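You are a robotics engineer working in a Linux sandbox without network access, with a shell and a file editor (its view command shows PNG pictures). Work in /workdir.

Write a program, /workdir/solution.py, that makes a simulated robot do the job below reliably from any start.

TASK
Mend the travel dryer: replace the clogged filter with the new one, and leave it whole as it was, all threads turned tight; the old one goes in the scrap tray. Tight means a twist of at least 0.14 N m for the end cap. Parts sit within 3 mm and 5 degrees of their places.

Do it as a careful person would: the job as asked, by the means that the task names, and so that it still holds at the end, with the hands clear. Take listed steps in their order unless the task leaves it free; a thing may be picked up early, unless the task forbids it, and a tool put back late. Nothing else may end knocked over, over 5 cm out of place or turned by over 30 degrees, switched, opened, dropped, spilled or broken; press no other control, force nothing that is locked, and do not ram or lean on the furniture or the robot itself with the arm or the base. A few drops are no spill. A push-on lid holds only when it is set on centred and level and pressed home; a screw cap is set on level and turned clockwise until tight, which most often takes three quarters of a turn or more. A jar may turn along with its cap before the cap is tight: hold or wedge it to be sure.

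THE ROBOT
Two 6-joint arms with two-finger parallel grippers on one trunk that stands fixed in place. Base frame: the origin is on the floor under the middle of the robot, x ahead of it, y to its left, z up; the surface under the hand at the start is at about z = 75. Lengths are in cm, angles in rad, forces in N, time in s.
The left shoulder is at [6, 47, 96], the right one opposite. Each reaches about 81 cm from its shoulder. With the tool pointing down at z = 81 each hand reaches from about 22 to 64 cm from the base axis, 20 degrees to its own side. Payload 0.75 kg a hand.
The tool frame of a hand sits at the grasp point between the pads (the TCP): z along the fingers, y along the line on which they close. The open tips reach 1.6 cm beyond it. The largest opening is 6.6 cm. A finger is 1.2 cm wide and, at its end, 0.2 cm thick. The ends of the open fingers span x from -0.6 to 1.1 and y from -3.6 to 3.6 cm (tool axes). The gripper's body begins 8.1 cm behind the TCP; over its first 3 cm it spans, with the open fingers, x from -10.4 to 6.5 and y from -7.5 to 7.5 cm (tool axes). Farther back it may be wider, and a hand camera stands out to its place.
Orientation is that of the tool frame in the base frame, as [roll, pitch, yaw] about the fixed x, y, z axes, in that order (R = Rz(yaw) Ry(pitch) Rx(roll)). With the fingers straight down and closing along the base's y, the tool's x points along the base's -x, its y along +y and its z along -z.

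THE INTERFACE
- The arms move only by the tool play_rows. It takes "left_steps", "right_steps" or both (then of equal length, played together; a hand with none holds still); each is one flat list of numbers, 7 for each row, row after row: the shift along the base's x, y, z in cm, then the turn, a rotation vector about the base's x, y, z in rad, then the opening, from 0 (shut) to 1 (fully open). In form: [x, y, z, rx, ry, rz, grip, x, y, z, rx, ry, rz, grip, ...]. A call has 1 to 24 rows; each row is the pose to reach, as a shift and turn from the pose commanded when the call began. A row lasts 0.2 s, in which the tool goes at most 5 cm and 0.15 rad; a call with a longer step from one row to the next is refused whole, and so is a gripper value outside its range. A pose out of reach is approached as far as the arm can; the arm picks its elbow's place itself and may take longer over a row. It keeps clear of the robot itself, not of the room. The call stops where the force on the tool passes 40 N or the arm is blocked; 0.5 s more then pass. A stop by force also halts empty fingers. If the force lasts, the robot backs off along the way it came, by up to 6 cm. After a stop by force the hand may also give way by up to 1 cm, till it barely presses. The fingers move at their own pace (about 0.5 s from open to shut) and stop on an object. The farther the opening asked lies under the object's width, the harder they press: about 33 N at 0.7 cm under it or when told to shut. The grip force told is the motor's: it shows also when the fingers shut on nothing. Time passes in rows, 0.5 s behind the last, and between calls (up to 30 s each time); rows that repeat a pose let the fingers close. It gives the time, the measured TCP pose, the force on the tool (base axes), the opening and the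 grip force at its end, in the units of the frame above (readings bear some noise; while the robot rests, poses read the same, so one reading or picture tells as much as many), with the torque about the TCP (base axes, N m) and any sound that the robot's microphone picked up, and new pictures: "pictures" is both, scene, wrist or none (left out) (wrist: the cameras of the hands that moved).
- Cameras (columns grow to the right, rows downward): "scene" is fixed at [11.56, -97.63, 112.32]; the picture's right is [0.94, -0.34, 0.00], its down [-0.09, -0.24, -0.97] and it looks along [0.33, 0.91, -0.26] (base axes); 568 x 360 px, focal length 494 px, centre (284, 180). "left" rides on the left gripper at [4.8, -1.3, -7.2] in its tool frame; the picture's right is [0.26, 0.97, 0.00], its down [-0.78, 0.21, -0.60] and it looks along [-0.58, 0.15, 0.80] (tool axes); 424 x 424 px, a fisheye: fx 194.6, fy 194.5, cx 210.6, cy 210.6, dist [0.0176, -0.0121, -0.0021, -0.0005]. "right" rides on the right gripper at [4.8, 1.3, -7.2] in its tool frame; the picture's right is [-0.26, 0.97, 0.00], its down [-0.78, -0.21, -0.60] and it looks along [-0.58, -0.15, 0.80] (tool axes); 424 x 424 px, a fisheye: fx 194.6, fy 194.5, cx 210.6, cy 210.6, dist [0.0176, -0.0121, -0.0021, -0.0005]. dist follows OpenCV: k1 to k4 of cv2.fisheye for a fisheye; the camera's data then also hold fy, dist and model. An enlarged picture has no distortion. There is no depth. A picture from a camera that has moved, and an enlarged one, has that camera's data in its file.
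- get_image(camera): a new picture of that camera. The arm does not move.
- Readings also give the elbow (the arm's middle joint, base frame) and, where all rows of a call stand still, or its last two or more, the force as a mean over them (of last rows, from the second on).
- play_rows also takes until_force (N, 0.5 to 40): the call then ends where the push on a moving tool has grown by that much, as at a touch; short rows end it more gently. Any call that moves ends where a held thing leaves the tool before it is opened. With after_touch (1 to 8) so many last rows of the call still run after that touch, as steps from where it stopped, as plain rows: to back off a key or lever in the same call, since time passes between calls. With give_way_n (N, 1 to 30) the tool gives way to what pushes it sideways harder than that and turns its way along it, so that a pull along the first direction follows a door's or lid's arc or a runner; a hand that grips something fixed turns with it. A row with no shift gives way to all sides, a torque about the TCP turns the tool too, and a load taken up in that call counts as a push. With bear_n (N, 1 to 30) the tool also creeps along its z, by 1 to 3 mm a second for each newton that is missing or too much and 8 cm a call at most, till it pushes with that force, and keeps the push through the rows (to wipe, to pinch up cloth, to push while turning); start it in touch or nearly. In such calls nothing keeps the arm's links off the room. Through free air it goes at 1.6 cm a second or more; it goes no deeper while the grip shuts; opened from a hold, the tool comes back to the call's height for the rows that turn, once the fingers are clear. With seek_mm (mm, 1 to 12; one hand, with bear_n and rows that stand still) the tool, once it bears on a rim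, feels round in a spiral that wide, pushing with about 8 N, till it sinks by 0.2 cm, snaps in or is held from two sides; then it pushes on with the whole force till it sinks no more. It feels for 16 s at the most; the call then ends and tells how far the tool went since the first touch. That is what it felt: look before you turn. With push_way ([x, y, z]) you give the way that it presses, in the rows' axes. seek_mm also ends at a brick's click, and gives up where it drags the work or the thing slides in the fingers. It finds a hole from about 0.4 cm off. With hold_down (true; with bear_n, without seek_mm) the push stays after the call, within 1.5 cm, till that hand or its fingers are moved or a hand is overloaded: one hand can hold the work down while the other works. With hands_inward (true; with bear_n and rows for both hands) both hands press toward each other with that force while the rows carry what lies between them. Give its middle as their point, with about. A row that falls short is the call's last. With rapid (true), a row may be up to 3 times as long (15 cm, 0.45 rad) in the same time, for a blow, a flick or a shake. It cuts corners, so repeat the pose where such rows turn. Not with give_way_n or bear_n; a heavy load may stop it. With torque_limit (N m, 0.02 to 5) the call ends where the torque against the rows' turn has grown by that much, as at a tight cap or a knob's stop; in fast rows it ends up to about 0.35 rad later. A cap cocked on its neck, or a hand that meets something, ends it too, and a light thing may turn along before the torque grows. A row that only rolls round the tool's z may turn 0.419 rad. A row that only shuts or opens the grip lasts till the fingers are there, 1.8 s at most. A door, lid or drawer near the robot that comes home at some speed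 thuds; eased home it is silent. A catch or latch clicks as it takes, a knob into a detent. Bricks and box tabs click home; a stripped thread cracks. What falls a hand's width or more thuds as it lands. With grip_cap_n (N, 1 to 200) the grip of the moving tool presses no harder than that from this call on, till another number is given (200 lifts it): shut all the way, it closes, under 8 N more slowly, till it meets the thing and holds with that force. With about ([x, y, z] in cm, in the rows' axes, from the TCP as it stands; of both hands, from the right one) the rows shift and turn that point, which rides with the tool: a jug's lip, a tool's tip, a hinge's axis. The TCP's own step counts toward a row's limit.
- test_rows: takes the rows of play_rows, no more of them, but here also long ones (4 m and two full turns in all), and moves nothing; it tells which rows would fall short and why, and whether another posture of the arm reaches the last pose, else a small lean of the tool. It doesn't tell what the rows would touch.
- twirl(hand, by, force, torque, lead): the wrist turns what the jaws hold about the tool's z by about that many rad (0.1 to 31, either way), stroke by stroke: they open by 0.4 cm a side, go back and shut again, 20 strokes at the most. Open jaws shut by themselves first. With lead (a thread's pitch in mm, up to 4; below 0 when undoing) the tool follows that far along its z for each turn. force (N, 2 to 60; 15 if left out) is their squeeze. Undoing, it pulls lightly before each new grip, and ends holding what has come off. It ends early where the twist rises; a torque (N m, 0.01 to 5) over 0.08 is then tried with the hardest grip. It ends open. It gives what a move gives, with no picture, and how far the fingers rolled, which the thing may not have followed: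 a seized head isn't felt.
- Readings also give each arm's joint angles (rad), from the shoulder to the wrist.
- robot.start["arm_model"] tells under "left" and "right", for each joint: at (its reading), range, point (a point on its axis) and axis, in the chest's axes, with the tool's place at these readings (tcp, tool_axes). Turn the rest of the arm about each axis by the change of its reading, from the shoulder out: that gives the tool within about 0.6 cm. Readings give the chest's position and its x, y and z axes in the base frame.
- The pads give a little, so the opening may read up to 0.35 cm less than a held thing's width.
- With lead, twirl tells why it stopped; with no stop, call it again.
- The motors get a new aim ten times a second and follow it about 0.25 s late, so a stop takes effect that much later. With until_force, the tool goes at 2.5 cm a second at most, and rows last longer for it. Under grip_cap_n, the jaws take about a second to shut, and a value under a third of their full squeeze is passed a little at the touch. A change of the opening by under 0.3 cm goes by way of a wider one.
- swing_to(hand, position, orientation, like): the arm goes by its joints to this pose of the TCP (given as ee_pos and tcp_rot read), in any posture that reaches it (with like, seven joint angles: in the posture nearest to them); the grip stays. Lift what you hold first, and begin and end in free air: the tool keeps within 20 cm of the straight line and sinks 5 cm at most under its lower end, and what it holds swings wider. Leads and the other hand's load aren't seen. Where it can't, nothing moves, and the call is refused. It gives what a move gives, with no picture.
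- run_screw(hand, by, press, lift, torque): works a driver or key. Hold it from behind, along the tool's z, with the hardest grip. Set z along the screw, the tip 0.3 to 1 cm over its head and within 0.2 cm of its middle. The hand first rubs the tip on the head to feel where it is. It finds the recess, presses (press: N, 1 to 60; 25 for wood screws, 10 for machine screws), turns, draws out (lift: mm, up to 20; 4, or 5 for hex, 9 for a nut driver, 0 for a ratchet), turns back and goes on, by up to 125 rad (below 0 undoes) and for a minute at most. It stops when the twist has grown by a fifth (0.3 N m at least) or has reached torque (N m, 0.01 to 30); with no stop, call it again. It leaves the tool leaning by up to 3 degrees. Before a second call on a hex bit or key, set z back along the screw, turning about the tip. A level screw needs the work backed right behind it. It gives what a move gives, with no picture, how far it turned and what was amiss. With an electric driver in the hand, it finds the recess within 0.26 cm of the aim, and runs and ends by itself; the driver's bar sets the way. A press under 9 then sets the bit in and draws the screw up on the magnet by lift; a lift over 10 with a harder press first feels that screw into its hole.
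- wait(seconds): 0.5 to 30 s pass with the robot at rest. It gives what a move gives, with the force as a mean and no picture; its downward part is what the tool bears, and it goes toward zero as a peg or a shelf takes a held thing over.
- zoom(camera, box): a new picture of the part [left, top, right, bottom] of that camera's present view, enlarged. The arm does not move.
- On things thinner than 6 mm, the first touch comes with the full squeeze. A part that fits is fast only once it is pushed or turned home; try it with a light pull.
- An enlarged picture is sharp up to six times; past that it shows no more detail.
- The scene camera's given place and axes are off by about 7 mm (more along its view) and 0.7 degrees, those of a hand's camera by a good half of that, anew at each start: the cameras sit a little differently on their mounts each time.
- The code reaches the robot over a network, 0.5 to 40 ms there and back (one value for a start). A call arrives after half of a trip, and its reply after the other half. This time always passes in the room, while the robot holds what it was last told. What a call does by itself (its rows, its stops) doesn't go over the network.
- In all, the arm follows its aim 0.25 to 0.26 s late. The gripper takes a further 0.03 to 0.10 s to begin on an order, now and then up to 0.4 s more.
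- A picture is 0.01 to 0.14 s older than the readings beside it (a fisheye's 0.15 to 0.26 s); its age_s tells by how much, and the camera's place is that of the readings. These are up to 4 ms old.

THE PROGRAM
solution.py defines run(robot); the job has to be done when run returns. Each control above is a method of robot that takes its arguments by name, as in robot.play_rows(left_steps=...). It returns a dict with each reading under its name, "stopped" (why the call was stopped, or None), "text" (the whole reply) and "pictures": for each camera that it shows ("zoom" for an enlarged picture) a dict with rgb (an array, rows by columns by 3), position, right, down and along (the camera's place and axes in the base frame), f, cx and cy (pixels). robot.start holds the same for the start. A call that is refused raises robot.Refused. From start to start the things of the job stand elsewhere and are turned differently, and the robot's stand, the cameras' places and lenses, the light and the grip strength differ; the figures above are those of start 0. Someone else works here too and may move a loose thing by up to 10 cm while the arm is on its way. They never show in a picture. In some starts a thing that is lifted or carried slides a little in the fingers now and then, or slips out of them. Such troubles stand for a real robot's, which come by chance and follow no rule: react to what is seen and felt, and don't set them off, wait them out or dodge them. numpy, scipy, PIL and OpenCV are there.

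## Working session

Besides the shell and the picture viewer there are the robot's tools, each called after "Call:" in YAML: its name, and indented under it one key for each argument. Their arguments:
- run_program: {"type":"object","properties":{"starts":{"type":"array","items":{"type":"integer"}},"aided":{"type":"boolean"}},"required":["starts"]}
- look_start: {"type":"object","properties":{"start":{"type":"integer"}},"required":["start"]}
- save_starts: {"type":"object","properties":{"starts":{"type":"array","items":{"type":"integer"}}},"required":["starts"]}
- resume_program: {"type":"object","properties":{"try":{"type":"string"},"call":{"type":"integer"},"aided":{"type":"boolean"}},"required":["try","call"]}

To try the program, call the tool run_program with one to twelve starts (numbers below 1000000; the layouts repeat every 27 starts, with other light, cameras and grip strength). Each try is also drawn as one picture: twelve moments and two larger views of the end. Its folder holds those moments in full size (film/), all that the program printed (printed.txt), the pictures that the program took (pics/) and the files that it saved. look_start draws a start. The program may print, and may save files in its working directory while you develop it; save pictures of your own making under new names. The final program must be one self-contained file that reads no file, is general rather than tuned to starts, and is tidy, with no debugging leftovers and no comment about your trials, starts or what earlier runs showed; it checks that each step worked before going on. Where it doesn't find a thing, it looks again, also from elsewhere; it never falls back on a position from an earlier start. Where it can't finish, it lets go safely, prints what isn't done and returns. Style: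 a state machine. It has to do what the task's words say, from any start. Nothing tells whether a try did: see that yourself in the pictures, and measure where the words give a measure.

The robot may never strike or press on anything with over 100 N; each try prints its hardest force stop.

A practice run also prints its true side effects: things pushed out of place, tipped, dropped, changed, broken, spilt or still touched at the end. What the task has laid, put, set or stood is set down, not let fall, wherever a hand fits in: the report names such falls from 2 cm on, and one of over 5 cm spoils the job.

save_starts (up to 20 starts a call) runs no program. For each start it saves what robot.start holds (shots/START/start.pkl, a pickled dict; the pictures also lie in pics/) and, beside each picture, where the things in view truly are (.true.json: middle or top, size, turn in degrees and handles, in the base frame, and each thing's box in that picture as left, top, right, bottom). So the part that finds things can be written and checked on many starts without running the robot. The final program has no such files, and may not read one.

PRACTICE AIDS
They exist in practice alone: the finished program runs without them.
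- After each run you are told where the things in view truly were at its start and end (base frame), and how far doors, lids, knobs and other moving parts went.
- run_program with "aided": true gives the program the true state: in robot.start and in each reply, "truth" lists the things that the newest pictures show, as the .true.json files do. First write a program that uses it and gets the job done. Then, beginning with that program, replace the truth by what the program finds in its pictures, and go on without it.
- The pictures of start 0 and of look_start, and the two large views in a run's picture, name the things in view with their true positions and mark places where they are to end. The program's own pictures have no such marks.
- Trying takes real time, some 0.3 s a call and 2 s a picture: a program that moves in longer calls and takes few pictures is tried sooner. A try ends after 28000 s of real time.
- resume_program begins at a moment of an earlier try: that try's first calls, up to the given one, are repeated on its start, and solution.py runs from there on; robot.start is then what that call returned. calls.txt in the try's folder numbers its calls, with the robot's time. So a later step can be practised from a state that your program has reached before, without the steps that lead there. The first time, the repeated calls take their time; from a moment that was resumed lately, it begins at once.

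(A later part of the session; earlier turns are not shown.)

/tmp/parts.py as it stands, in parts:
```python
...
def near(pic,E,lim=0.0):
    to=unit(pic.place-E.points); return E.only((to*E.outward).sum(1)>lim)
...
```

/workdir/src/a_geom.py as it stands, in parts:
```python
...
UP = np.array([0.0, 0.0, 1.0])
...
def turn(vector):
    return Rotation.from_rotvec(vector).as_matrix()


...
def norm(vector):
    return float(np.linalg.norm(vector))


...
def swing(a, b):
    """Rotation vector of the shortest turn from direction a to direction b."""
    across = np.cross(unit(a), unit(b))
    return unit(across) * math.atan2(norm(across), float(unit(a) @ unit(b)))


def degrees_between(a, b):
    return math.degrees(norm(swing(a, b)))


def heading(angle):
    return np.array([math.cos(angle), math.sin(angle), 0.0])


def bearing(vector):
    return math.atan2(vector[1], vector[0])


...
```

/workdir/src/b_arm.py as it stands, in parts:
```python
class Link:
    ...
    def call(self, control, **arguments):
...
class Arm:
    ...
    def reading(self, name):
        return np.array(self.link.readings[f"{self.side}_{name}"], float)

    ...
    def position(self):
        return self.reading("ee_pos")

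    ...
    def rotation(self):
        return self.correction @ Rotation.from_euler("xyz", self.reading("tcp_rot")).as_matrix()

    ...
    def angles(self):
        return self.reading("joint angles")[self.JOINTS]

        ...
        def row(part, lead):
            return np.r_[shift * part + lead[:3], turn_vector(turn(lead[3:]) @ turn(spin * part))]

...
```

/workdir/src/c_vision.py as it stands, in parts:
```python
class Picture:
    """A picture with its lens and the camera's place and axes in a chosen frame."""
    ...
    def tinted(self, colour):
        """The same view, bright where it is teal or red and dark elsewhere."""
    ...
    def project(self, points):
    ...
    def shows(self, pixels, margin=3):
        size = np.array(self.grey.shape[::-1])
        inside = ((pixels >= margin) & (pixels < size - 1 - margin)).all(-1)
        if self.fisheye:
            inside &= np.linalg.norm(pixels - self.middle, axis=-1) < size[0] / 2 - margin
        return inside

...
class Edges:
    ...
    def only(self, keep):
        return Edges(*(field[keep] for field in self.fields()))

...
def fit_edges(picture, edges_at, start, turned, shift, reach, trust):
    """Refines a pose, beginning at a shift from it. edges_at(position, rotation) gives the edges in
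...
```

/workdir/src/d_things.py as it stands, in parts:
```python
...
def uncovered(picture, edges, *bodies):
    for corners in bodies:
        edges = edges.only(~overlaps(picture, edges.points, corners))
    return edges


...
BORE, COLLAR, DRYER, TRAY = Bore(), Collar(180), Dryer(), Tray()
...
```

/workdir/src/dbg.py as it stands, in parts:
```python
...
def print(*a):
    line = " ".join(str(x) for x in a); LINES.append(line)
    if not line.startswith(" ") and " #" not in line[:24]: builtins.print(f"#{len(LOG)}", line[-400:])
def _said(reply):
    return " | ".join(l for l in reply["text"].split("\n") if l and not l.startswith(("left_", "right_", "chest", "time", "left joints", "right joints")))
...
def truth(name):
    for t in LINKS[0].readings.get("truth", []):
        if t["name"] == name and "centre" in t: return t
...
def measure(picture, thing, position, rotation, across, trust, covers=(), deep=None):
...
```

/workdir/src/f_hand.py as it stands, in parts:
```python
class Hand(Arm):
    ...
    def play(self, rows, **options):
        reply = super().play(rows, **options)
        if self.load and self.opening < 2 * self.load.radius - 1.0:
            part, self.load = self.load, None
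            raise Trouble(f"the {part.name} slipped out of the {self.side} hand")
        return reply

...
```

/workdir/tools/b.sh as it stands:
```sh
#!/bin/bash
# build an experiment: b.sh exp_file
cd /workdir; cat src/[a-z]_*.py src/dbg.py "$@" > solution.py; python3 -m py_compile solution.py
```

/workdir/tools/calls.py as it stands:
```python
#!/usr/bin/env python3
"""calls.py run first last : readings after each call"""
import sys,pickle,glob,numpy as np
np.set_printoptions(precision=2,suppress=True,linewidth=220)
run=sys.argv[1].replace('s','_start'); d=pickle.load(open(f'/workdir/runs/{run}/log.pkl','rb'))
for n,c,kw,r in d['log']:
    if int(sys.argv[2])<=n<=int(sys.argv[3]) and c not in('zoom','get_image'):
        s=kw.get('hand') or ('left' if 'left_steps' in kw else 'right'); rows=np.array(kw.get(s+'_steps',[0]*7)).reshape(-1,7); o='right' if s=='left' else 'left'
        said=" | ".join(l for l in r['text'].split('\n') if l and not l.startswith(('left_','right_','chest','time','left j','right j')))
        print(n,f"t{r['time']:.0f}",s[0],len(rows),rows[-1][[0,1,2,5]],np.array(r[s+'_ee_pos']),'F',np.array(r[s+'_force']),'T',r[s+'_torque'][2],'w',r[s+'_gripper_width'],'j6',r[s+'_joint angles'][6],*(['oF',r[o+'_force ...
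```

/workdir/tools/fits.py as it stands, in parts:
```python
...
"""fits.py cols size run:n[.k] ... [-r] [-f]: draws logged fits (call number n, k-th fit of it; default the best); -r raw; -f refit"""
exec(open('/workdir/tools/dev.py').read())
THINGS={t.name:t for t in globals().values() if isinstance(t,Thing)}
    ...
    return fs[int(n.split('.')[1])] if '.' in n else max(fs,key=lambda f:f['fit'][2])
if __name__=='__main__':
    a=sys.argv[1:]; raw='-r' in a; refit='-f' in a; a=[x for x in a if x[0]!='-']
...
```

```bash
cd /workdir && for s in 5 17 26; do echo "== $s"; grep -n -E "^Trouble|^take_cap|^unscrew|^remove|^recover" runs/024_start$s/debug.txt | cut -c1-90 | tr '\n' ';' ; echo; done; python3 - <<'EOF'
import pickle,numpy as np
np.set_printoptions(precision=2,suppress=True,linewidth=220)
for s in (5,17,26):
    d=pickle.load(open(f'/workdir/runs/024_start{s}/log.pkl','rb')); print('==',s); k=0
    for n,c,kw,r in d['log']:
        if c=='play_rows' and 'left_steps' in kw:
            rows=np.array(kw['left_steps']).reshape(-1,7)
            if rows[-1][6]==0 and r['left_ee_pos'][2]>90:
                k+=1
                if 10<k<34: print(n,len(rows),rows[-1][[0,1,2,5]],np.array(r['left_ee_pos']),'Fz',r['left_force'][2],'T',r['left_torque'][2],'w',r['left_gripper_width'],'j6',r['left_joint angles'][6])
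EOF
```

```text
== 5
19:unscrew_cap #23 t=35;30:take_cap #36 t=62;35:take_cap #50 t=94;41:take_cap #66 t=129;47:take_cap #83 t=166;52:Trouble: the end cap slipped out of the left hand;53:recover #93 t=186;64:unscrew_cap #108 t=219;75:take_cap #121 t=245;81:take_cap #137 t=279;86:Trouble: the end cap slipped out of the left hand;87:recover #147 t=300;98:unscrew_cap #162 t=333;109:take_cap #175 t=359;114:Trouble: the end cap slipped out of the left hand;115:recover #184 t=376;126:unscrew_cap #200 t=411;137:take_cap #213 t=437;141:Trouble: the end cap slipped out of the left hand;
== 17
29:unscrew_cap #22 t=49;40:take_cap #34 t=71;46:take_cap #50 t=104;51:take_cap #64 t=136;58:take_cap #83 t=174;65:Trouble: the end cap slipped out of the left hand;66:recover #94 t=193;77:unscrew_cap #109 t=225;88:take_cap #120 t=245;93:take_cap #134 t=277;98:take_cap #148 t=308;108:remove_cage #172 t=358;119:remove_old_filter #190 t=387;163:Trouble: the dryer's neck is not to be seen;164:recover #242 t=473;216:Trouble: the dryer's neck is not to be seen;217:recover #299 t=581;269:Trouble: the dryer's neck is not to be seen;
== 26
20:unscrew_cap #24 t=36;31:take_cap #36 t=58;38:take_cap #54 t=94;43:take_cap #68 t=127;50:take_cap #87 t=166;54:Trouble: the end cap slipped out of the left hand;55:recover #94 t=180;66:unscrew_cap #110 t=214;77:take_cap #122 t=236;81:Trouble: the end cap slipped out of the left hand;82:recover #129 t=250;93:unscrew_cap #145 t=284;104:take_cap #157 t=306;109:Trouble: the end cap slipped out of the left hand;110:recover #167 t=327;121:unscrew_cap #182 t=358;132:take_cap #194 t=381;137:take_cap #208 t=413;143:take_cap #224 t=448;148:take_cap #239 t=484;153:Trouble: the end cap slipped out of the left hand;
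== 5
74 3 [0. 0. 0. 0.] [30.7  10.47 93.7 ] Fz -0.3 T -0.07 w 5.8 j6 -2.827
75 17 [0.   0.   0.07 1.42] [30.66 10.37 94.13] Fz 0.8 T -0.09 w 5.8 j6 -1.391
76 17 [ 0.04  0.1  -0.29  1.42] [30.84 10.39 93.82] Fz 5.4 T -0.05 w 5.8 j6 0.033
77 17 [-0.14  0.08  0.08  1.41] [30.89 10.57 93.86] Fz 2.4 T -0.1 w 5.8 j6 1.457
78 17 [-0.19 -0.1   0.11  1.41] [30.75 10.58 93.85] Fz 3.0 T -0.08 w 5.8 j6 2.878
79 9 [0. 0. 1. 0.] [30.59 10.57 94.37] Fz -0.8 T 0.04 w 5.8 j6 2.878
81 7 [ 0.16  0.01 -0.52  0.  ] [30.58 10.54 94.27] Fz -3.1 T 0.04 w 5.8 j6 2.876
91 3 [0. 0. 0. 0.] [30.67 10.55 93.76] Fz -0.2 T 0.0 w 5.69 j6 -2.84
92 17 [0.   0.   0.07 1.42] [30.64 10.45 94.22] Fz 0.5 T -0.04 w 5.7 j6 -1.401
93 17 [ 0.03  0.1  -0.32  1.42] [30.36 10.56 94.11] Fz 5.3 T -0.11 w 0.16 j6 0.016
131 3 [0. 0. 0. 0.] [31.71 10.01 93.67] Fz -0.9 T -0.01 w 5.8 j6 -2.803
132 17 [0.   0.   0.07 1.42] [31.71  9.89 93.79] Fz 0.0 T -0.11 w 5.8 j6 -1.372
133 17 [0.   0.12 0.02 1.42] [31.69 10.02 93.83] Fz 0.2 T -0.07 w 5.8 j6 0.056
134 17 [ 0.02 -0.01  0.04  1.42] [31.69 10.15 93.82] Fz -0.1 T -0.11 w 5.8 j6 1.478
135 17 [ 0.02 -0.14  0.12  1.42] [31.65 10.16 93.93] Fz -0.1 T -0.05 w 5.8 j6 2.911
145 3 [0. 0. 0. 0.] [31.53 10.27 93.59] Fz 0.5 T -0.07 w 5.77 j6 -2.848
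146 17 [0.   0.   0.07 1.42] [31.43 10.25 94.08] Fz 1.3 T -0.07 w 5.77 j6 -1.408
147 17 [ 0.1   0.02 -0.35  1.42] [31.26 10.13 93.91] Fz 8.0 T -0.06 w 4.41 j6 0.009
183 3 [0. 0. 0. 0.] [32.15  9.6  93.86] Fz 0.0 T -0.03 w 5.79 j6 -2.8
184 17 [0.   0.   0.07 1.42] [30.91  8.53 93.89] Fz 3.7 T -0.17 w 4.63 j6 -1.37
219 3 [0. 0. 0. 0.] [32.68 10.39 93.89] Fz 1.2 T 0.06 w 5.79 j6 -2.812
220 17 [0.   0.   0.07 1.42] [31.2   9.03 94.15] Fz 2.2 T -0.06 w 1.34 j6 -1.377
== 17
74 3 [0. 0. 0. 0.] [28.12 18.8  93.9 ] Fz -0.2 T 0.02 w 5.73 j6 -2.831
75 17 [0.   0.   0.07 1.42] [28.17 18.68 94.01] Fz 0.1 T 0.06 w 5.73 j6 -1.386
76 17 [-0.05  0.12  0.03  1.42] [28.16 18.78 94.04] Fz 1.0 T 0.05 w 5.73 j6 0.04
77 17 [-0.04  0.02  0.06  1.42] [28.12 18.78 94.13] Fz -0.6 T 0.06 w 5.73 j6 1.457
78 17 [0.   0.02 0.04 1.43] [28.07 18.81 94.13] Fz -1.4 T -0.02 w 5.73 j6 2.878
79 9 [0. 0. 1. 0.] [28.   19.01 94.89] Fz -3.0 T -0.06 w 5.73 j6 2.878
81 8 [ 0.07 -0.2  -0.76  0.  ] [28.1  18.71 94.46] Fz -0.7 T 0.02 w 5.73 j6 2.878
93 3 [0. 0. 0. 0.] [28.07 18.76 94.02] Fz -0.4 T 0.01 w 5.78 j6 -2.848
94 17 [0.   0.   0.07 1.42] [29.33 19.84 94.41] Fz -0.2 T 0.11 w 0.02 j6 -1.41
128 3 [0. 0. 0. 0.] [27.18 18.96 93.78] Fz 0.0 T -0.02 w 5.69 j6 -2.899
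129 17 [0.   0.   0.07 1.42] [27.11 18.72 94.11] Fz 1.4 T -0.08 w 5.69 j6 -1.459
130 17 [ 0.07  0.24 -0.19  1.43] [27.23 18.86 93.99] Fz 0.0 T -0.02 w 5.69 j6 -0.038
131 17 [-0.05  0.1  -0.01  1.42] [27.27 19.11 93.86] Fz -0.7 T -0.06 w 5.69 j6 1.37
132 17 [-0.09 -0.15  0.19  1.43] [27.03 19.19 93.86] Fz -1.6 T -0.07 w 5.69 j6 2.815
142 3 [0. 0. 0. 0.] [26.93 19.   93.88] Fz -0.5 T 0.07 w 5.79 j6 -2.847
143 17 [0.   0.   0.07 1.42] [26.89 18.89 94.23] Fz 0.3 T -0.06 w 5.79 j6 -1.401
144 17 [ 0.04  0.11 -0.21  1.43] [27.09 18.87 93.89] Fz 1.1 T -0.12 w 5.79 j6 0.01
145 17 [-0.16  0.13  0.19  1.43] [27.1  19.08 93.92] Fz -0.1 T -0.08 w 5.79 j6 1.445
146 17 [-0.17 -0.08  0.23  1.42] [26.85 19.12 94.14] Fz -0.7 T -0.09 w 5.79 j6 2.873
156 3 [0. 0. 0. 0.] [26.84 19.08 93.84] Fz -0.2 T 0.02 w 5.71 j6 -2.852
157 17 [0.   0.   0.07 1.42] [26.8  18.88 93.89] Fz -0.7 T -0.07 w 5.71 j6 -1.41
158 17 [0.04 0.2  0.09 1.43] [26.79 19.03 93.92] Fz -1.4 T -0.01 w 5.71 j6 0.003
159 17 [0.05 0.05 0.12 1.43] [26.84 19.24 93.98] Fz 0.0 T 0.05 w 5.71 j6 1.431
== 26
78 3 [0. 0. 0. 0.] [29.82 15.98 93.91] Fz 0.6 T -0.01 w 5.79 j6 -2.836
79 17 [0.   0.   0.07 1.42] [29.66 15.86 94.19] Fz -1.5 T -0.06 w 5.79 j6 -1.384
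80 17 [ 0.16  0.12 -0.14  1.42] [29.88 15.82 94.04] Fz 0.8 T -0.1 w 5.79 j6 0.031
81 17 [-0.06  0.16  0.07  1.42] [29.92 15.96 94.09] Fz 0.8 T -0.07 w 5.79 j6 1.457
82 17 [-0.1   0.02  0.09  1.42] [29.79 16.04 94.12] Fz 0.1 T -0.03 w 5.79 j6 2.882
83 9 [0. 0. 1. 0.] [29.78 16.1  94.85] Fz -1.1 T 0.06 w 5.79 j6 2.876
85 8 [ 0.01 -0.06 -0.73  0.  ] [29.97 15.97 94.56] Fz -0.7 T -0.03 w 5.79 j6 2.876
93 3 [0. 0. 0. 0.] [29.59 16.11 94.02] Fz 0.3 T 0.04 w 5.75 j6 -2.847
94 17 [0.   0.   0.07 1.42] [30.67 17.37 94.27] Fz 5.7 T -0.25 w 3.16 j6 -1.412
128 3 [0. 0. 0. 0.] [28.68 16.1  94.03] Fz 0.3 T -0.03 w 5.81 j6 -2.834
129 17 [0.   0.   0.07 1.42] [29.9  17.35 94.29] Fz 6.7 T -0.13 w 3.29 j6 -1.395
165 3 [0. 0. 0. 0.] [27.82 16.17 94.06] Fz 0.0 T 0.02 w 5.81 j6 -2.836
166 17 [0.   0.   0.07 1.42] [27.52 15.89 94.05] Fz -0.7 T -0.63 w 5.73 j6 -1.41
167 17 [0.3  0.28 0.15 1.45] [27.83 16.91 94.57] Fz 4.2 T 0.02 w 0.83 j6 0.044
202 3 [0. 0. 0. 0.] [28.38 15.96 94.05] Fz 0.4 T -0.04 w 5.79 j6 -2.829
203 17 [0.   0.   0.07 1.42] [28.19 15.82 94.38] Fz 0.0 T -0.13 w 5.79 j6 -1.389
204 17 [ 0.19  0.14 -0.19  1.43] [28.44 15.87 94.04] Fz 0.6 T -0.15 w 5.79 j6 0.026
205 17 [-0.06  0.09  0.21  1.42] [28.49 16.12 94.14] Fz -0.8 T 0.0 w 5.79 j6 1.461
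206 17 [-0.11 -0.16  0.18  1.41] [28.31 16.15 94.14] Fz -0.7 T -0.04 w 5.79 j6 2.883
218 3 [0. 0. 0. 0.] [28.22 16.   93.87] Fz 1.5 T 0.04 w 5.74 j6 -2.845
219 17 [0.   0.   0.07 1.42] [28.19 15.91 94.33] Fz 1.4 T -0.08 w 5.74 j6 -1.401
220 17 [ 0.03  0.09 -0.32  1.43] [28.3  15.91 93.93] Fz 1.3 T -0.04 w 5.74 j6 0.021
221 17 [-0.08  0.09  0.14  1.41] [28.35 16.04 93.94] Fz -1.8 T -0.09 w 5.74 j6 1.442
```

```bash
cd /workdir && cat > src/exp12.py <<'EOF'

RESUME=("024_start21","unscrew_cap")
def show(job, tag):
    h=job.left; job.link.call("get_image", camera="scene")
    c=truth("end cap"); d=truth("cordless travel dryer")
    builtins.print(tag, h.position, "%.2f"%h.angles[5], h.opening, h.reading("force")[2], h.reading("torque")[2], "cap", c and (c["centre"], round(c["yaw"]), c["tilt"]), d and (d["centre"], d["tilt"]), job.right.reading("force")[2], job.right.position[2])
def experiment(job, state):
    h=job.left; h.correction=turn(np.radians([-2.7,0.6,0])); h.grip=0
    show(job,"start")
    for i in range(5):
        r=h.play([np.r_[0,0,0.25,0,0,0]]*2); show(job,f"up {i} {_said(r)[:60]}")
    for i in range(5):
        r=h.play([np.r_[0,0,-0.25,0,0,0]]*2); show(job,f"down {i} {_said(r)[:60]}")
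    for i in range(6):
        r=h.play([np.r_[0,0,0,0.1*k*UP] for k in (1,2,3,4)], bear_n=1, push_way=[0,0,1], torque_limit=0.4); s=_said(r)
        show(job,f"{i} {s[:100]}")
        if h.position[2]>97: break
EOF
tools/b.sh src/exp12.py
```

```text
(no output)
```

Call:
resume_program:
  try: "024_start21"
  call: 64
  aided: true

```text
start 21: the program ran to its end; ended at 144 s after 33 calls; force stops 0; side effects: hd body is still touched; hd cap is still touched; picture: runs/028_start21/film.png
truly, at the start (base frame, cm): cordless travel dryer middle [30.1, 4.1, 83.4], turned -116.0 degrees; new filter middle [27.1, 21.3, 76.5], turned -159.0 degrees; end cap middle [31.8, 7.6, 92.5], turned -116.0 degrees; scrap tray top [27.2, -17.5, 75.4], turned -57.0 degrees; scrap tray middle [27.2, -17.5, 76.4], turned -57.0 degrees; old toothbrush middle [51.0, 1.5, 75.8], turned -10.0 degrees; sponge middle [50.0, 25.0, 76.6]; brush-cleaning rake middle [50.1, 8.0, 75.7], turned 10.0 degrees; spray bottle trigger middle [65.3, 49.5, 97.5], turned to -0.0 degrees (shut 0.0, open 20.0); hair dryer plug middle [52.8, 47.5, 79.1], turned -90.0 degrees; lilac hairbrush middle [55.6, 16.0, 76.4], turned 3.0 degrees
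truly, at the end (base frame, cm): cordless travel dryer middle [29.9, 4.4, 83.4], turned -117.0 degrees; new filter middle [27.1, 21.3, 76.5], turned -159.0 degrees; mesh cage middle [31.7, 8.1, 92.8], turned -114.0 degrees; end cap middle [31.4, 8.2, 94.4], turned -46.0 degrees; scrap tray top [27.2, -17.5, 75.4], turned -57.0 degrees; scrap tray middle [27.2, -17.5, 76.4], turned -57.0 degrees; old toothbrush middle [51.0, 1.5, 75.8], turned -10.0 degrees; brush-cleaning rake middle [50.1, 8.0, 75.7], turned 10.0 degrees; sponge middle [50.0, 25.0, 76.6]; lilac hairbrush middle [55.6, 16.0, 76.4], turned 3.0 degrees; plastic cup middle [65.5, 25.0, 80.0], turned -90.0 degrees; dryer leaflet middle [66.5, -23.5, 88.3], turned -90.0 degrees
truly, parts that move: spray bottle trigger turns from 0 (shut) to 20 (open) degrees: -0 at the start, -0 to -0 on the way, -0 at the end
start [32.16  8.5  93.56] -2.84 5.68 -0.6 0.02 cap ([31.8, 7.8, 93.0], 177, 0) ([30.1, 4.3, 83.4], 0) 0.0 86.35
up 0  [32.15  8.5  93.56] -2.84 5.68 -0.7 0.05 cap ([31.8, 7.8, 93.0], 177, 0) ([30.1, 4.3, 83.4], 0) -0.4 86.36
up 1  [32.06  8.57 93.56] -2.84 5.68 -3.4 0.06 cap ([31.7, 7.8, 93.1], 177, 0) ([30.0, 4.4, 83.4], 0) 0.0 86.36
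up 2  [31.99  8.6  93.69] -2.84 5.68 -5.3 0.01 cap ([31.7, 7.9, 93.2], 177, 0) ([29.9, 4.4, 83.5], 0) 1.2 86.42
up 3  [32.    8.63 93.86] -2.84 5.68 -10.3 0.04 cap ([31.7, 7.9, 93.3], 177, 0) ([30.0, 4.5, 83.7], 1) 0.2 86.55
up 4  [32.    8.66 93.96] -2.84 5.68 -12.5 0.01 cap ([31.7, 7.9, 93.4], 177, 1) ([30.0, 4.6, 83.7], 1) 0.6 86.63
down 0  [32.01  8.66 93.97] -2.84 5.68 -7.1 0.04 cap ([31.7, 7.9, 93.5], 177, 1) ([30.0, 4.6, 83.8], 1) 1.3 86.64
down 1  [32.03  8.66 93.97] -2.84 5.68 -6.3 0.03 cap ([31.7, 7.9, 93.4], 177, 1) ([30.0, 4.6, 83.8], 1) -0.2 86.63
down 2  [32.19  8.56 93.95] -2.84 5.68 -3.9 0.01 cap ([31.9, 7.8, 93.4], 177, 1) ([30.1, 4.5, 83.7], 1) 0.6 86.61
down 3  [32.28  8.52 93.9 ] -2.84 5.68 -2.4 -0.01 cap ([31.9, 7.8, 93.4], 177, 1) ([30.2, 4.4, 83.7], 1) 0.2 86.59
down 4  [32.32  8.48 93.73] -2.84 5.68 -0.5 0.06 cap ([32.0, 7.7, 93.2], 177, 0) ([30.2, 4.3, 83.5], 0) -0.2 86.5
0  [32.24  8.36 93.71] -2.44 5.68 -2.7 -0.12 cap ([32.0, 7.7, 93.2], -160, 0) ([30.2, 4.3, 83.5], 0) -1.0 86.45
1  [32.    8.31 93.9 ] -2.04 5.68 -6.2 -0.14 cap ([31.7, 7.8, 93.4], -138, 1) ([30.0, 4.5, 83.6], 1) 0.2 86.48
2  [32.02  8.36 94.05] -1.63 5.68 -1.7 -0.11 cap ([31.7, 8.0, 93.5], -115, 2) ([29.9, 4.4, 83.4], 0) -0.4 86.44
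3  [32.16  8.46 94.52] -1.23 5.68 -2.4 -0.08 cap ([31.8, 8.2, 94.0], -92, 2) ([29.9, 4.4, 83.4], 0) -0.7 86.43
4  [32.13  8.44 94.77] -0.83 5.68 -1.8 -0.09 cap ([31.6, 8.2, 94.2], -69, 3) ([29.9, 4.4, 83.4], 0) 0.2 86.43
5  [32.07  8.42 95.  ] -0.43 5.68 -1.5 -0.11 cap ([31.4, 8.2, 94.4], -46, 3) ([29.9, 4.4, 83.4], 0) 0.7 86.41
#33 cpu 2 calls 33
```

```bash
cd /workdir && grep -n -E "see dryer|lean|Trouble|^hold" runs/024_start11/debug.txt | cut -c1-170 | head -24; python3 tools/fits.py 3 500 024s11:19 024s11:22 024s21:19 024s21:22 024s17:230 024s13:22
```

```text
6:  #10 see dryer: [25.19  6.32 91.9 ] d=[-0.81 -0.68  0.1 ] tilt=[-0.5 -1.7] share=0.70 yaw=-85 true [25.3, 1.5, 83.4] y-84 t0
7:  #10 see dryer: [25.15  6.79 93.61] d=[-1.7  -0.17  1.81] tilt=[ 0.1 -1.1] share=0.48 yaw=-98 true [25.3, 1.5, 83.4] y-84 t0
8:  #10 see dryer: [25.13  6.77 93.58] d=[-0.03 -0.13  1.78] tilt=[-0.  -1.2] share=0.49 yaw=-77 true [25.3, 1.5, 83.4] y-84 t0
9:  #10 see dryer: [25.14  6.79 93.63] d=[-2.54  0.02  1.83] tilt=[ 0.  -1.1] share=0.47 yaw=-106 true [25.3, 1.5, 83.4] y-84 t0
10:  #10 see dryer: [25.12  6.77 93.57] d=[0.78 0.12 1.77] tilt=[-0.1 -1.2] share=0.46 yaw=-67 true [25.3, 1.5, 83.4] y-84 t0
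15:hold #16 t=25
17:  #19 see dryer: [28.62  6.87 92.47] d=[3.16 0.91 0.67] tilt=[-0.2 -0.8] share=0.41 yaw=-87 true [25.3, 1.5, 83.4] y-84 t0
18:  #19 see dryer: [28.92  4.34 94.1 ] d=[ 2.71 -1.63  2.3 ] tilt=[ 2.4 -5.9] share=0.55 yaw=-94 true [25.3, 1.5, 83.4] y-84 t0
19:  #19 see dryer: [25.31  3.98 93.98] d=[ 0.58 -1.86  2.18] tilt=[-0.6 -0.8] share=0.30 yaw=-75 true [25.3, 1.5, 83.4] y-84 t0
20:    lean right [-5.9 -2.4  0. ] [29.04  4.05 92.46]
21:  #22 see dryer: [29.64  4.58 91.89] d=[ 0.61  0.53 -0.57] tilt=[-0.4  2.8] share=0.50 yaw=-94 true [25.3, 1.5, 83.4] y-84 t0
26:Trouble: the end cap is not where it was
32:  #42 see dryer: [22.22  6.94 92.9 ] d=[0.22 0.94 1.1 ] tilt=[-1.3 -0.5] share=0.25 yaw=-74 true [25.0, 1.6, 83.4] y-86 t0
33:  #42 see dryer: [25.06  6.38 92.33] d=[2.23 0.19 0.53] tilt=[-0.3 -3. ] share=0.74 yaw=-87 true [25.0, 1.6, 83.4] y-86 t0
34:  #42 see dryer: [20.66  5.07 91.63] d=[-0.56 -0.6  -0.17] tilt=[ 1.6 -1.2] share=0.23 yaw=-65 true [25.0, 1.6, 83.4] y-86 t0
35:  #42 see dryer: [25.07  6.39 92.33] d=[1.39 0.14 0.53] tilt=[-0.2 -3. ] share=0.74 yaw=-87 true [25.0, 1.6, 83.4] y-86 t0
36:  #42 see dryer: [19.18  7.15 91.98] d=[-1.32  1.93  0.18] tilt=[-0.3 -0.3] share=0.24 yaw=-52 true [25.0, 1.6, 83.4] y-86 t0
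39:hold #45 t=84
41:  #48 see dryer: [28.82  5.11 92.49] d=[ 3.49 -0.97  0.69] tilt=[2.3 0.1] share=0.44 yaw=-88 true [25.0, 1.6, 83.4] y-86 t0
42:  #48 see dryer: [29.3   4.01 92.75] d=[ 3.22 -2.06  0.95] tilt=[-0.3 -2.2] share=0.58 yaw=-97 true [25.0, 1.6, 83.4] y-86 t0
43:  #48 see dryer: [27.75  4.78 92.54] d=[ 3.16 -1.21  0.74] tilt=[5.5 1.7] share=0.30 yaw=-82 true [25.0, 1.6, 83.4] y-86 t0
44:    lean right [-6.7 -1.8  0. ] [29.28  3.87 92.12]
45:  #51 see dryer: [29.67  3.8  91.49] d=[ 0.39 -0.08 -0.63] tilt=[-0.1  4.2] share=0.54 yaw=-100 true [25.0, 1.6, 83.4] y-86 t0
50:Trouble: the end cap is not where it was
```

View /tmp/m.png

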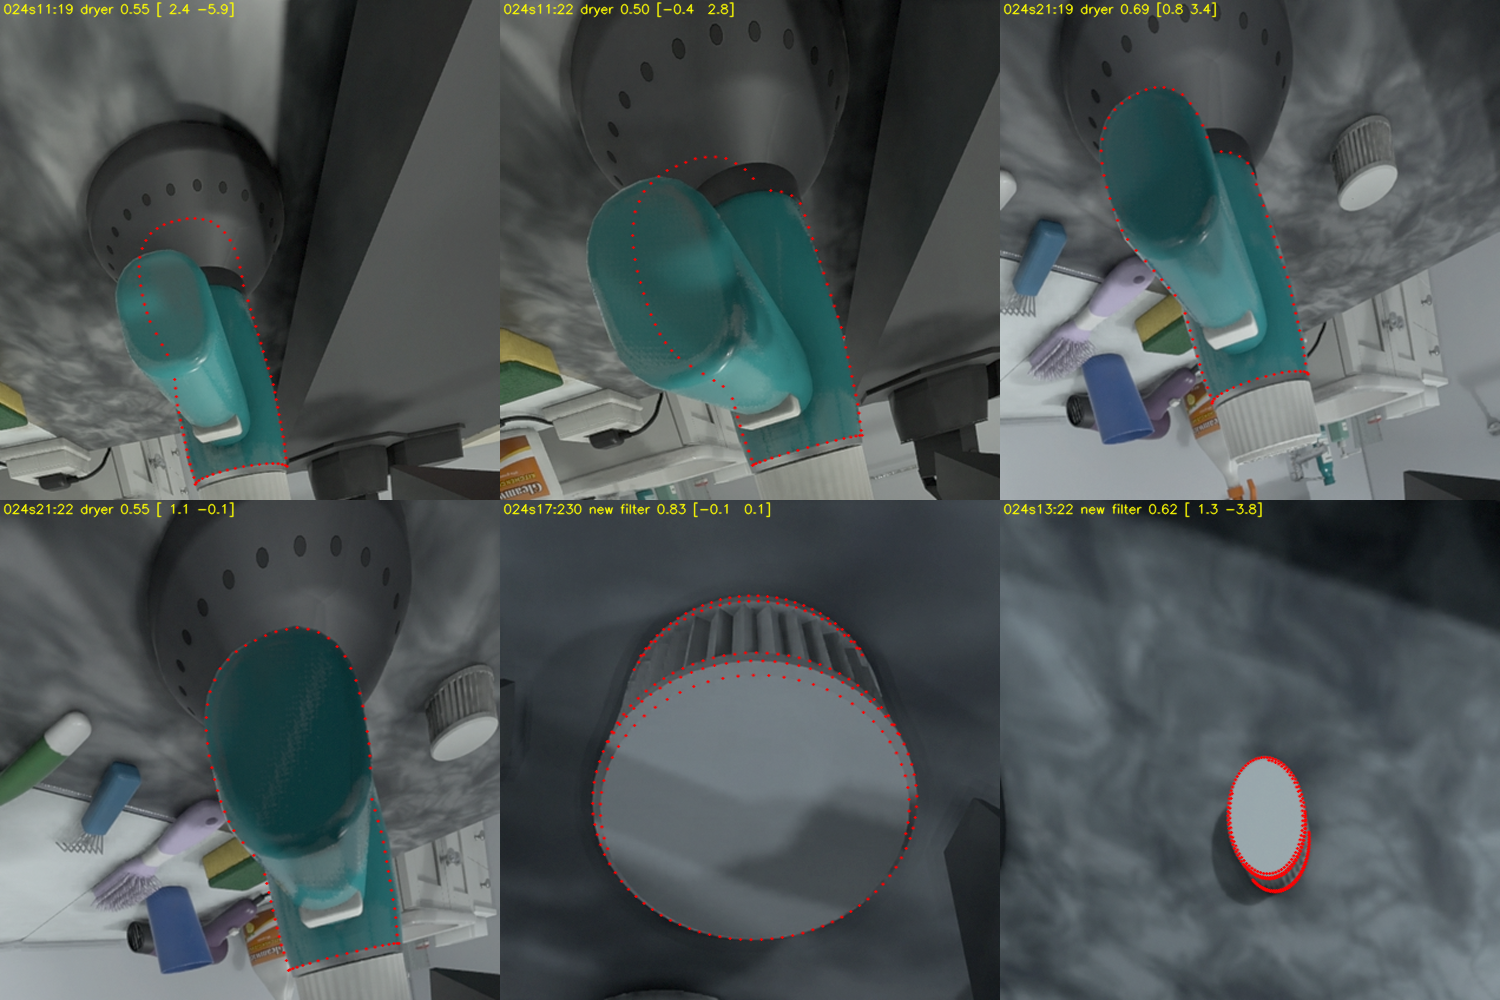

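```bash
cd /workdir && cat tools/dev.py | head -30; cat tools/sub.py; nproc; python3 - <<'EOF'
import pickle,glob,numpy as np
out=[]
for f in sorted(glob.glob('/workdir/runs/02[34]_*/log.pkl')):
    d=pickle.load(open(f,'rb')); calls={n:(c,kw,r) for n,c,kw,r in d['log']}; seen=set()
    for x in d['fits']:
        if x['thing']=='dryer' and x['n'] not in seen:
            seen.add(x['n']); x=dict(x); x['run']=f.split('/')[-2]; x['cam']=calls[x['n']][1].get('camera'); x['tcp']=calls[x['n']][2][x['cam']+'_ee_pos']; out.append(x)
pickle.dump(out,open('/tmp/dryerfits.pkl','wb'))
import collections; print(len(out), collections.Counter((x['cam'],x['args'][2]) for x in out))
EOF
```

```text
import glob, json, pickle, sys
for _f in sorted(glob.glob('/workdir/src/[a-z]_*.py')): exec(compile(open(_f).read(), _f, 'exec'), globals())
np.set_printoptions(precision=3, suppress=True, linewidth=200)
def loadpic(f):
    d=json.load(open(f[:-4]+'.json')); d={k:(np.array(v) if isinstance(v,list) else v) for k,v in d.items()}
    d['rgb']=cv2.imread(f)[:,:,::-1].copy(); return d
def rpose(r,n): return np.array(r[n+'_ee_pos']),Rotation.from_euler('xyz',r[n+'_tcp_rot']).as_matrix()
def draw(pic, edges_list, scale=1, gamma=0.75):
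    im=(255*(pic.rgb/255)**gamma).astype(np.uint8); im=cv2.resize(im,None,fx=scale,fy=scale,interpolation=cv2.INTER_CUBIC)
    for k,e in enumerate(edges_list):
        pts=e.points if hasattr(e,'points') else e
        for u in pic.project(pts):
            if np.abs(u).max()<3000: cv2.circle(im,tuple(int(v) for v in ((u+.5)*scale-.5)*16),14,[(255,0,0),(0,255,0),(255,255,0),(255,0,255)][k%4],-1,cv2.LINE_AA,4)
    return im
def sheet(ims, cols, out='/tmp/m.png', labels=None):
    h=max(i.shape[0] for i in ims); w=max(i.shape[1] for i in ims); rows=-(-len(ims)//cols)
    W=np.zeros((rows*h,cols*w,3),np.uint8)
    for k,i in enumerate(ims):
        y,x=k//cols*h,k%cols*w; W[y:y+i.shape[0],x:x+i.shape[1]]=i
        if labels: cv2.putText(W,str(labels[k]),(x+3,y+13),0,0.42,(255,255,0),1,cv2.LINE_AA)
    cv2.imwrite(out,W[:,:,::-1])
def sub(path, old, new):
    path='/workdir/src/'+path; s=open(path).read(); assert s.count(old)==1,(path,old,s.count(old)); open(path,'w').write(s.replace(old,new))
def between(path, first, last, new):
    """replaces from `first` up to (not including) `last`"""
    path='/workdir/src/'+path; s=open(path).read(); assert s.count(first)==1,(first,s.count(first)); i=s.index(first); j=s.index(last,i) if last else len(s); open(path,'w').write(s[:i]+new+s[j:])
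2
188 Counter({('right', 3.0): 66, ('left', 2.2): 65, ('right', 1.0): 57})
```

```bash
cd /workdir && cat > tools/dryertest.py <<'EOF'
exec(open('/workdir/tools/dev.py').read())
import time, multiprocessing as mp
cv2.setNumThreads(1)
F=[f for f in pickle.load(open('/tmp/dryerfits.pkl','rb')) if f['cam']=='right']
def pic_of(f):
    d=dict(f['data']); d['rgb']=cv2.imdecode(f['png'],1); return Picture(d,f['place'],f['axes'])
TR=(1.5,1.5,1.5,0.05,0.05,0.15)
def old(picture,neck,yaw,across,covers):
    return max((measure(picture,DRYER,neck+5*(heading(yaw)-heading(yaw+by)),turn(UP*(yaw+by)),across,TR,covers) for by in ((0,-.15,.15) if across>2 else (0,))),key=lambda f:f.merit)
def refine(picture,fit,neck,yaw,covers,reaches,trust=TR):
    pic=picture.tinted('teal')
    def edges_at(position, rotation):
        edges = uncovered(pic, DRYER.edges(pic, position, rotation), *covers)
        return edges.only(pic.shows(pic.project(edges.points)))
    for reach in reaches:
        new=fit_edges(pic,edges_at,fit.position,fit.rotation,np.zeros(3),reach,trust)
        fit=max(fit,new,key=lambda f:f.merit)
    return fit
def wide(picture,neck,yaw,across,covers):
    return refine(picture,old(picture,neck,yaw,across,covers),neck,yaw,covers,(2.5,1.5,0.6))
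def wide1(picture,neck,yaw,across,covers):
    return refine(picture,measure(picture,DRYER,neck,turn(UP*yaw),across,TR,covers),neck,yaw,covers,(2.5,1.5,0.6))
def job(a):
    k,methods=a; f=F[k]; p=pic_of(f); pos,rot,across,_,covers,_=f['args']; yaw=bearing(rot[:,0]); rng=np.random.default_rng(k)
    ref=wide(p,pos,yaw,3.0,covers); res=[]
    for trial in range(2):
        s=1.0 if across>2 else 0.4
        # disturb the camera about the hand
        R=turn(np.radians(rng.normal(0,3.5*s,3))); t=rng.normal(0,0.7*s,3); lev=turn(swing(ref.axis,UP)); R=R@lev; tcp=np.array(f['tcp'])
        mv=lambda x: tcp+(x-tcp)@R.T+t
        q=Picture(p.data,mv(p.place),R@p.axes); cov=[mv(c) for c in covers]
        neck=tcp+lev@(ref.position-tcp); y=bearing((lev@ref.rotation)[:,0])+rng.normal(0,0.04*s)
        want=mv(ref.position+ref.rotation@[11.3,0,-4.75]); row=[]
        for m in methods:
            t0=time.process_time(); r=globals()[m](q,neck,y,across,cov)
            row.append((norm(r.position+r.rotation@[11.3,0,-4.75]-want),degrees_between(r.axis,R@ref.axis),r.share,(r.shares or {}).get(0,0),time.process_time()-t0))
        res.append(row)
    return k,ref.share,ref.shares,res
if __name__=='__main__':
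    methods=sys.argv[1:]
    with mp.Pool(2) as pool: out=pool.map(job,[(k,methods) for k in range(len(F))])
    print('ref share pct',np.percentile([o[1] for o in out],[0,5,25,50]),'handle',np.percentile([(o[2] or {}).get(0,0) for o in out],[0,5,25,50]))
    print('worst refs',[(F[o[0]]['run'],F[o[0]]['n'],round(o[1],2)) for o in sorted(out,key=lambda o:o[1])[:6]])
    for ac in (3.0,1.0):
        A=np.array([r for o in out if F[o[0]]['args'][2]==ac for r in o[3]])
        for i,m in enumerate(methods):
            bad=A[:,i,0]>0.6; print(ac,m,'n',len(A),'bad',bad.sum(),'tilt>2.5',(A[:,i,1]>2.5).sum(),'med',np.median(A[:,i],0),'bad handle shares',np.sort(A[bad,i,3])[::-1][:8].round(2))
EOF
time python3 tools/dryertest.py old wide wide1
```

```text
Still running in the background as job /tmp/bash_jobs.1000/60d9d7eea6ae (pid 5218).
```

```bash
cd /workdir && grep -n -E "Trouble|^scrap|^recover|^remove_old" runs/024_start13/debug.txt | cut -c1-120; n=$(grep -E "^scrap" runs/024_start13/debug.txt | head -1 | sed 's/.*#\([0-9]*\).*/\1/'); python3 tools/calls.py 024s13 $((n-3)) $((n+24)) -j | cut -c1-250
```

```text
65:remove_old_filter #108 t=207
84:scrap_old_filter #132 t=244
90:Trouble: the right hand did not get to [ 30. -32. 107.]
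91:recover #147 t=265
231:Trouble: the dryer's neck is not to be seen
232:recover #259 t=450
270:Trouble: the dryer's neck is not to be seen
271:recover #311 t=537
308:Trouble: the dryer's neck is not to be seen
130 t241 r 3 [0. 0. 0. 0.] [29.85 14.74 94.35] F [-2.1 -5.3 -0.8] T -0.03 w 4.02 j6 -0.058 [ 1.18  0.69  0.    1.08  0.11  0.65 -0.06] 
131 t244 r 13 [0.  0.  3.3 0. ] [29.97 14.82 96.49] F [ 2.   6.  -1.3] T 0.06 w 4.02 j6 -0.045 [ 1.18  0.69  0.    1.01  0.1   0.74 -0.04] 
133 t248 r 11 [  4.85 -23.4   -6.6   -0.27] [34.71 -8.58 91.49] F [ 1.8  3.2 -1.6] T -0.02 w 4.02 j6 -0.305 [ 0.9   0.17  0.    2.05  0.34  0.22 -0.3 ] 
134 t249 r 3 [ 0.11  0.   -1.6   0.  ] [34.77 -8.67 90.15] F [ 2.3 -0.2 -1.5] T 0.01 w 4.02 j6 -0.351 [ 0.9   0.2   0.    2.06  0.38  0.2  -0.35] 
136 t251 r 5 [ 0.95 -1.53 -6.75 -0.04] [ 35.82 -10.07  83.65] F [1.7 2.4 0.4] T -0.02 w 4.02 j6 -1.88 [ 0.86  0.35  0.    2.12  1.9   0.08 -1.88] 
138 t253 r 7 [-0.1  -0.13 -2.94 -0.  ] [ 35.51 -10.57  80.37] F [-1.9 -1.2 -0.7] T 0.07 w 4.02 j6 -2.559 [ 0.86  0.43  0.    2.14  2.57  0.13 -2.56] 
139 t255 r 5 [ 0.21  0.37  0.34 -0.  ] [ 35.84 -10.27  80.68] F [ 0.5 -0.7 -1.1] T 0.0 w 4.02 j6 -2.611 [ 0.86  0.42  0.    2.13  2.64  0.13 -2.61] 
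140 t257 r 10 [0. 0. 0. 0.] [ 35.93 -10.    79.17] F [-4.9 -4.7  9.4] T -0.05 w 4.02 j6 -2.766 [ 0.86  0.48  0.    2.13  2.78  0.19 -2.77] 
141 t259 r 3 [0. 0. 0. 0.] [ 35.81 -10.08  78.7 ] F [-2.3 -0.9  1.3] T 0.04 w 6.01 j6 -2.761 [ 0.86  0.49  0.    2.13  2.78  0.2  -2.76] 
142 t261 r 8 [0.   0.   2.45 0.  ] [ 35.73 -10.22  80.49] F [ 2.5  1.9 -1.3] T -0.03 w 6.01 j6 -2.573 [ 0.86  0.43  0.    2.13  2.6   0.13 -2.57] 
144 t262 r 14 [ -5.73 -21.78  26.51  -0.8 ] [ 35.37 -11.34  82.31] F [ 4.8  5.8 -4.8] T 0.06 w 6.6 j6 -2.065 [ 0.86  0.35  0.    2.15  2.15  0.06 -2.06] right hand out of reach, approached as far as the arm can: row 1 (row 1: the arm can't take that 
145 t263 r 13 [ -5.37 -20.66  24.69  -0.74] [ 35.34 -11.66  82.61] F [ 4.   5.3 -4.7] T 0.04 w 6.6 j6 -1.73 [ 0.86  0.34  0.    2.15  1.82  0.04 -1.73] right hand out of reach, approached as far as the arm can: row 1 (row 1: the arm can't take that p
146 t264 r 13 [ -5.34 -20.34  24.39  -0.73] [ 35.3  -11.97  82.96] F [ 3.7  5.4 -4.5] T 0.07 w 6.6 j6 -1.51 [ 0.85  0.32  0.    2.16  1.61  0.04 -1.51] right hand out of reach, approached as far as the arm can: row 1 (row 1: the arm can't take that p
147 t265 r 13 [ -5.3  -20.03  24.04  -0.72] [ 35.26 -12.07  83.13] F [ 4.6  5.2 -4.8] T 0.03 w 6.6 j6 -1.349 [ 0.85  0.32  0.    2.17  1.45  0.04 -1.35] right hand out of reach, approached as far as the arm can: row 1 (row 1: the arm can't take that 
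148 t266 l 3 [0. 0. 0. 0.] [ 30.46  31.81 107.16] F [-0.8  0.4  0.1] T -0.01 w 6.6 j6 0.604 [ 0.61 -0.24  0.    1.79 -0.07  1.58  0.6 ] 
149 t269 l 11 [0. 0. 5. 0.] [ 30.42  31.78 111.87] F [-3.7  2.3 -4.6] T 0.07 w 6.6 j6 0.597 [ 0.61 -0.22  0.    1.62 -0.07  1.75  0.6 ] 
150 t270 l 4 [-0.42  0.22 -4.87 -0.  ] [ 30.12  32.02 107.36] F [ 1.5 -1.1  1.9] T -0.02 w 6.6 j6 0.597 [ 0.61 -0.26  0.    1.81 -0.07  1.58  0.6 ] 
151 t271 r 3 [0. 0. 0. 0.] [ 35.16 -12.23  83.08] F [ 2.7  3.3 -2.8] T -0.01 w 6.6 j6 -1.096 [ 0.85  0.31  0.    2.17  1.19  0.04 -1.1 ] 
152 t274 r 11 [0. 0. 5. 0.] [ 35.38 -12.41  88.15] F [ 1.7  0.5 -2. ] T 0.02 w 6.6 j6 -0.124 [ 0.85  0.18  0.    2.13  0.23  0.18 -0.12] 
153 t277 r 13 [ -5.38 -19.59  18.85  -0.72] [ 30.1  -31.64 107.56] F [-3.3  0.4 -3.8] T -0.1 w 6.6 j6 0.531 [ 0.53 -0.22  0.    1.76  0.05  1.64  0.53] 
154 t278 l 5 [-1.01 -7.62  1.69  0.01] [ 29.01  24.54 108.64] F [-2.9  4.5 -4.7] T -0.07 w 6.6 j6 0.81 [ 0.82 -0.11  0.    1.61 -0.07  1.67  0.81] 
```

```bash
cd /workdir && cat > tools/moved.py <<'EOF'
#!/usr/bin/env python3
"""moved.py glob: things that moved between pictures while no hand was near (aided runs)"""
import sys,pickle,glob,numpy as np
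np.set_printoptions(precision=1,suppress=True)
for f in sorted(glob.glob(f'/workdir/runs/{sys.argv[1]}*/log.pkl')):
    d=pickle.load(open(f,'rb')); last={}; near={}
    for n,c,kw,r in [(0,'',{},d['start'])]+d['log']:
        for name,(m,p) in last.items():
            near[name]=min(near.get(name,99),*(np.linalg.norm(np.array(r[s+'_ee_pos'])-p) for s in('left','right')))
        if c in('','zoom','get_image'):
            for t in r.get('truth',[]):
                if 'centre' in t:
                    p=np.array(t['centre']); k=t['name']
                    if k in last and np.linalg.norm(p-last[k][1])>0.8 and near.get(k,99)>8.5: print(f.split('/')[-2],k,last[k],n,p,round(near[k]))
                    last[k]=(n,p); near[k]=min(np.linalg.norm(np.array(r[s+'_ee_pos'])-p) for s in('left','right'))
EOF
python3 tools/moved.py '02[34]'; grep -h "load " runs/024_*/debug.txt | awk '{print}' | sed 's/  */ /g' | sort | awk 'NR%12==0' | head -30; cat /tmp/bash_jobs.1000/60d9d7eea6ae/stdout
```

```text
024_start5 cordless travel dryer (90, array([32.9,  7.3, 83.5])) 104 [33.9  6.8 83.4] 9
 load True [ 0.05 0.02 -0.68] [ 0. -0.2] 5.71
 load True [ 0.08 0.02 -0.64] [-0.1 0.1] 5.7
 load True [ 0.1 0.03 -0.64] [-0.2 0.2] 5.77
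 load True [-0.02 0.02 0.57] [-0.1 0.1] 4.1
 load True [-0.03 0.01 0.4 ] [-0.3 -0.4] 4.7
 load True [-0.03 0.03 -0.71] [-0.3 0. ] 5.79
 load True [-0.06 0.02 -0.66] [-0.2 -0.3] 5.81
 load True [-0.08 0.01 0.53] [0.2 0.1] 4.04
 load True [-0.1 0.01 0.31] [-0.1 -0.1] 4.66
 load True [-0.13 0. 0.52] [ 0.2 -0.7] 4.04
 load True [-0.17 0.02 -0.55] [-2.1 -0.2] 5.71
 load True [-0.37 0. 0.81] [-37.1 -0.6] 4.08
 load True [0.04 0. 0.35] [ 0.2 -0.2] 4.68
 load True [0.09 0.03 0.46] [ 0.8 -1.3] 4.68
 load True [0.13 0.02 0.68] [-0.7 -0. ] 4.05
```

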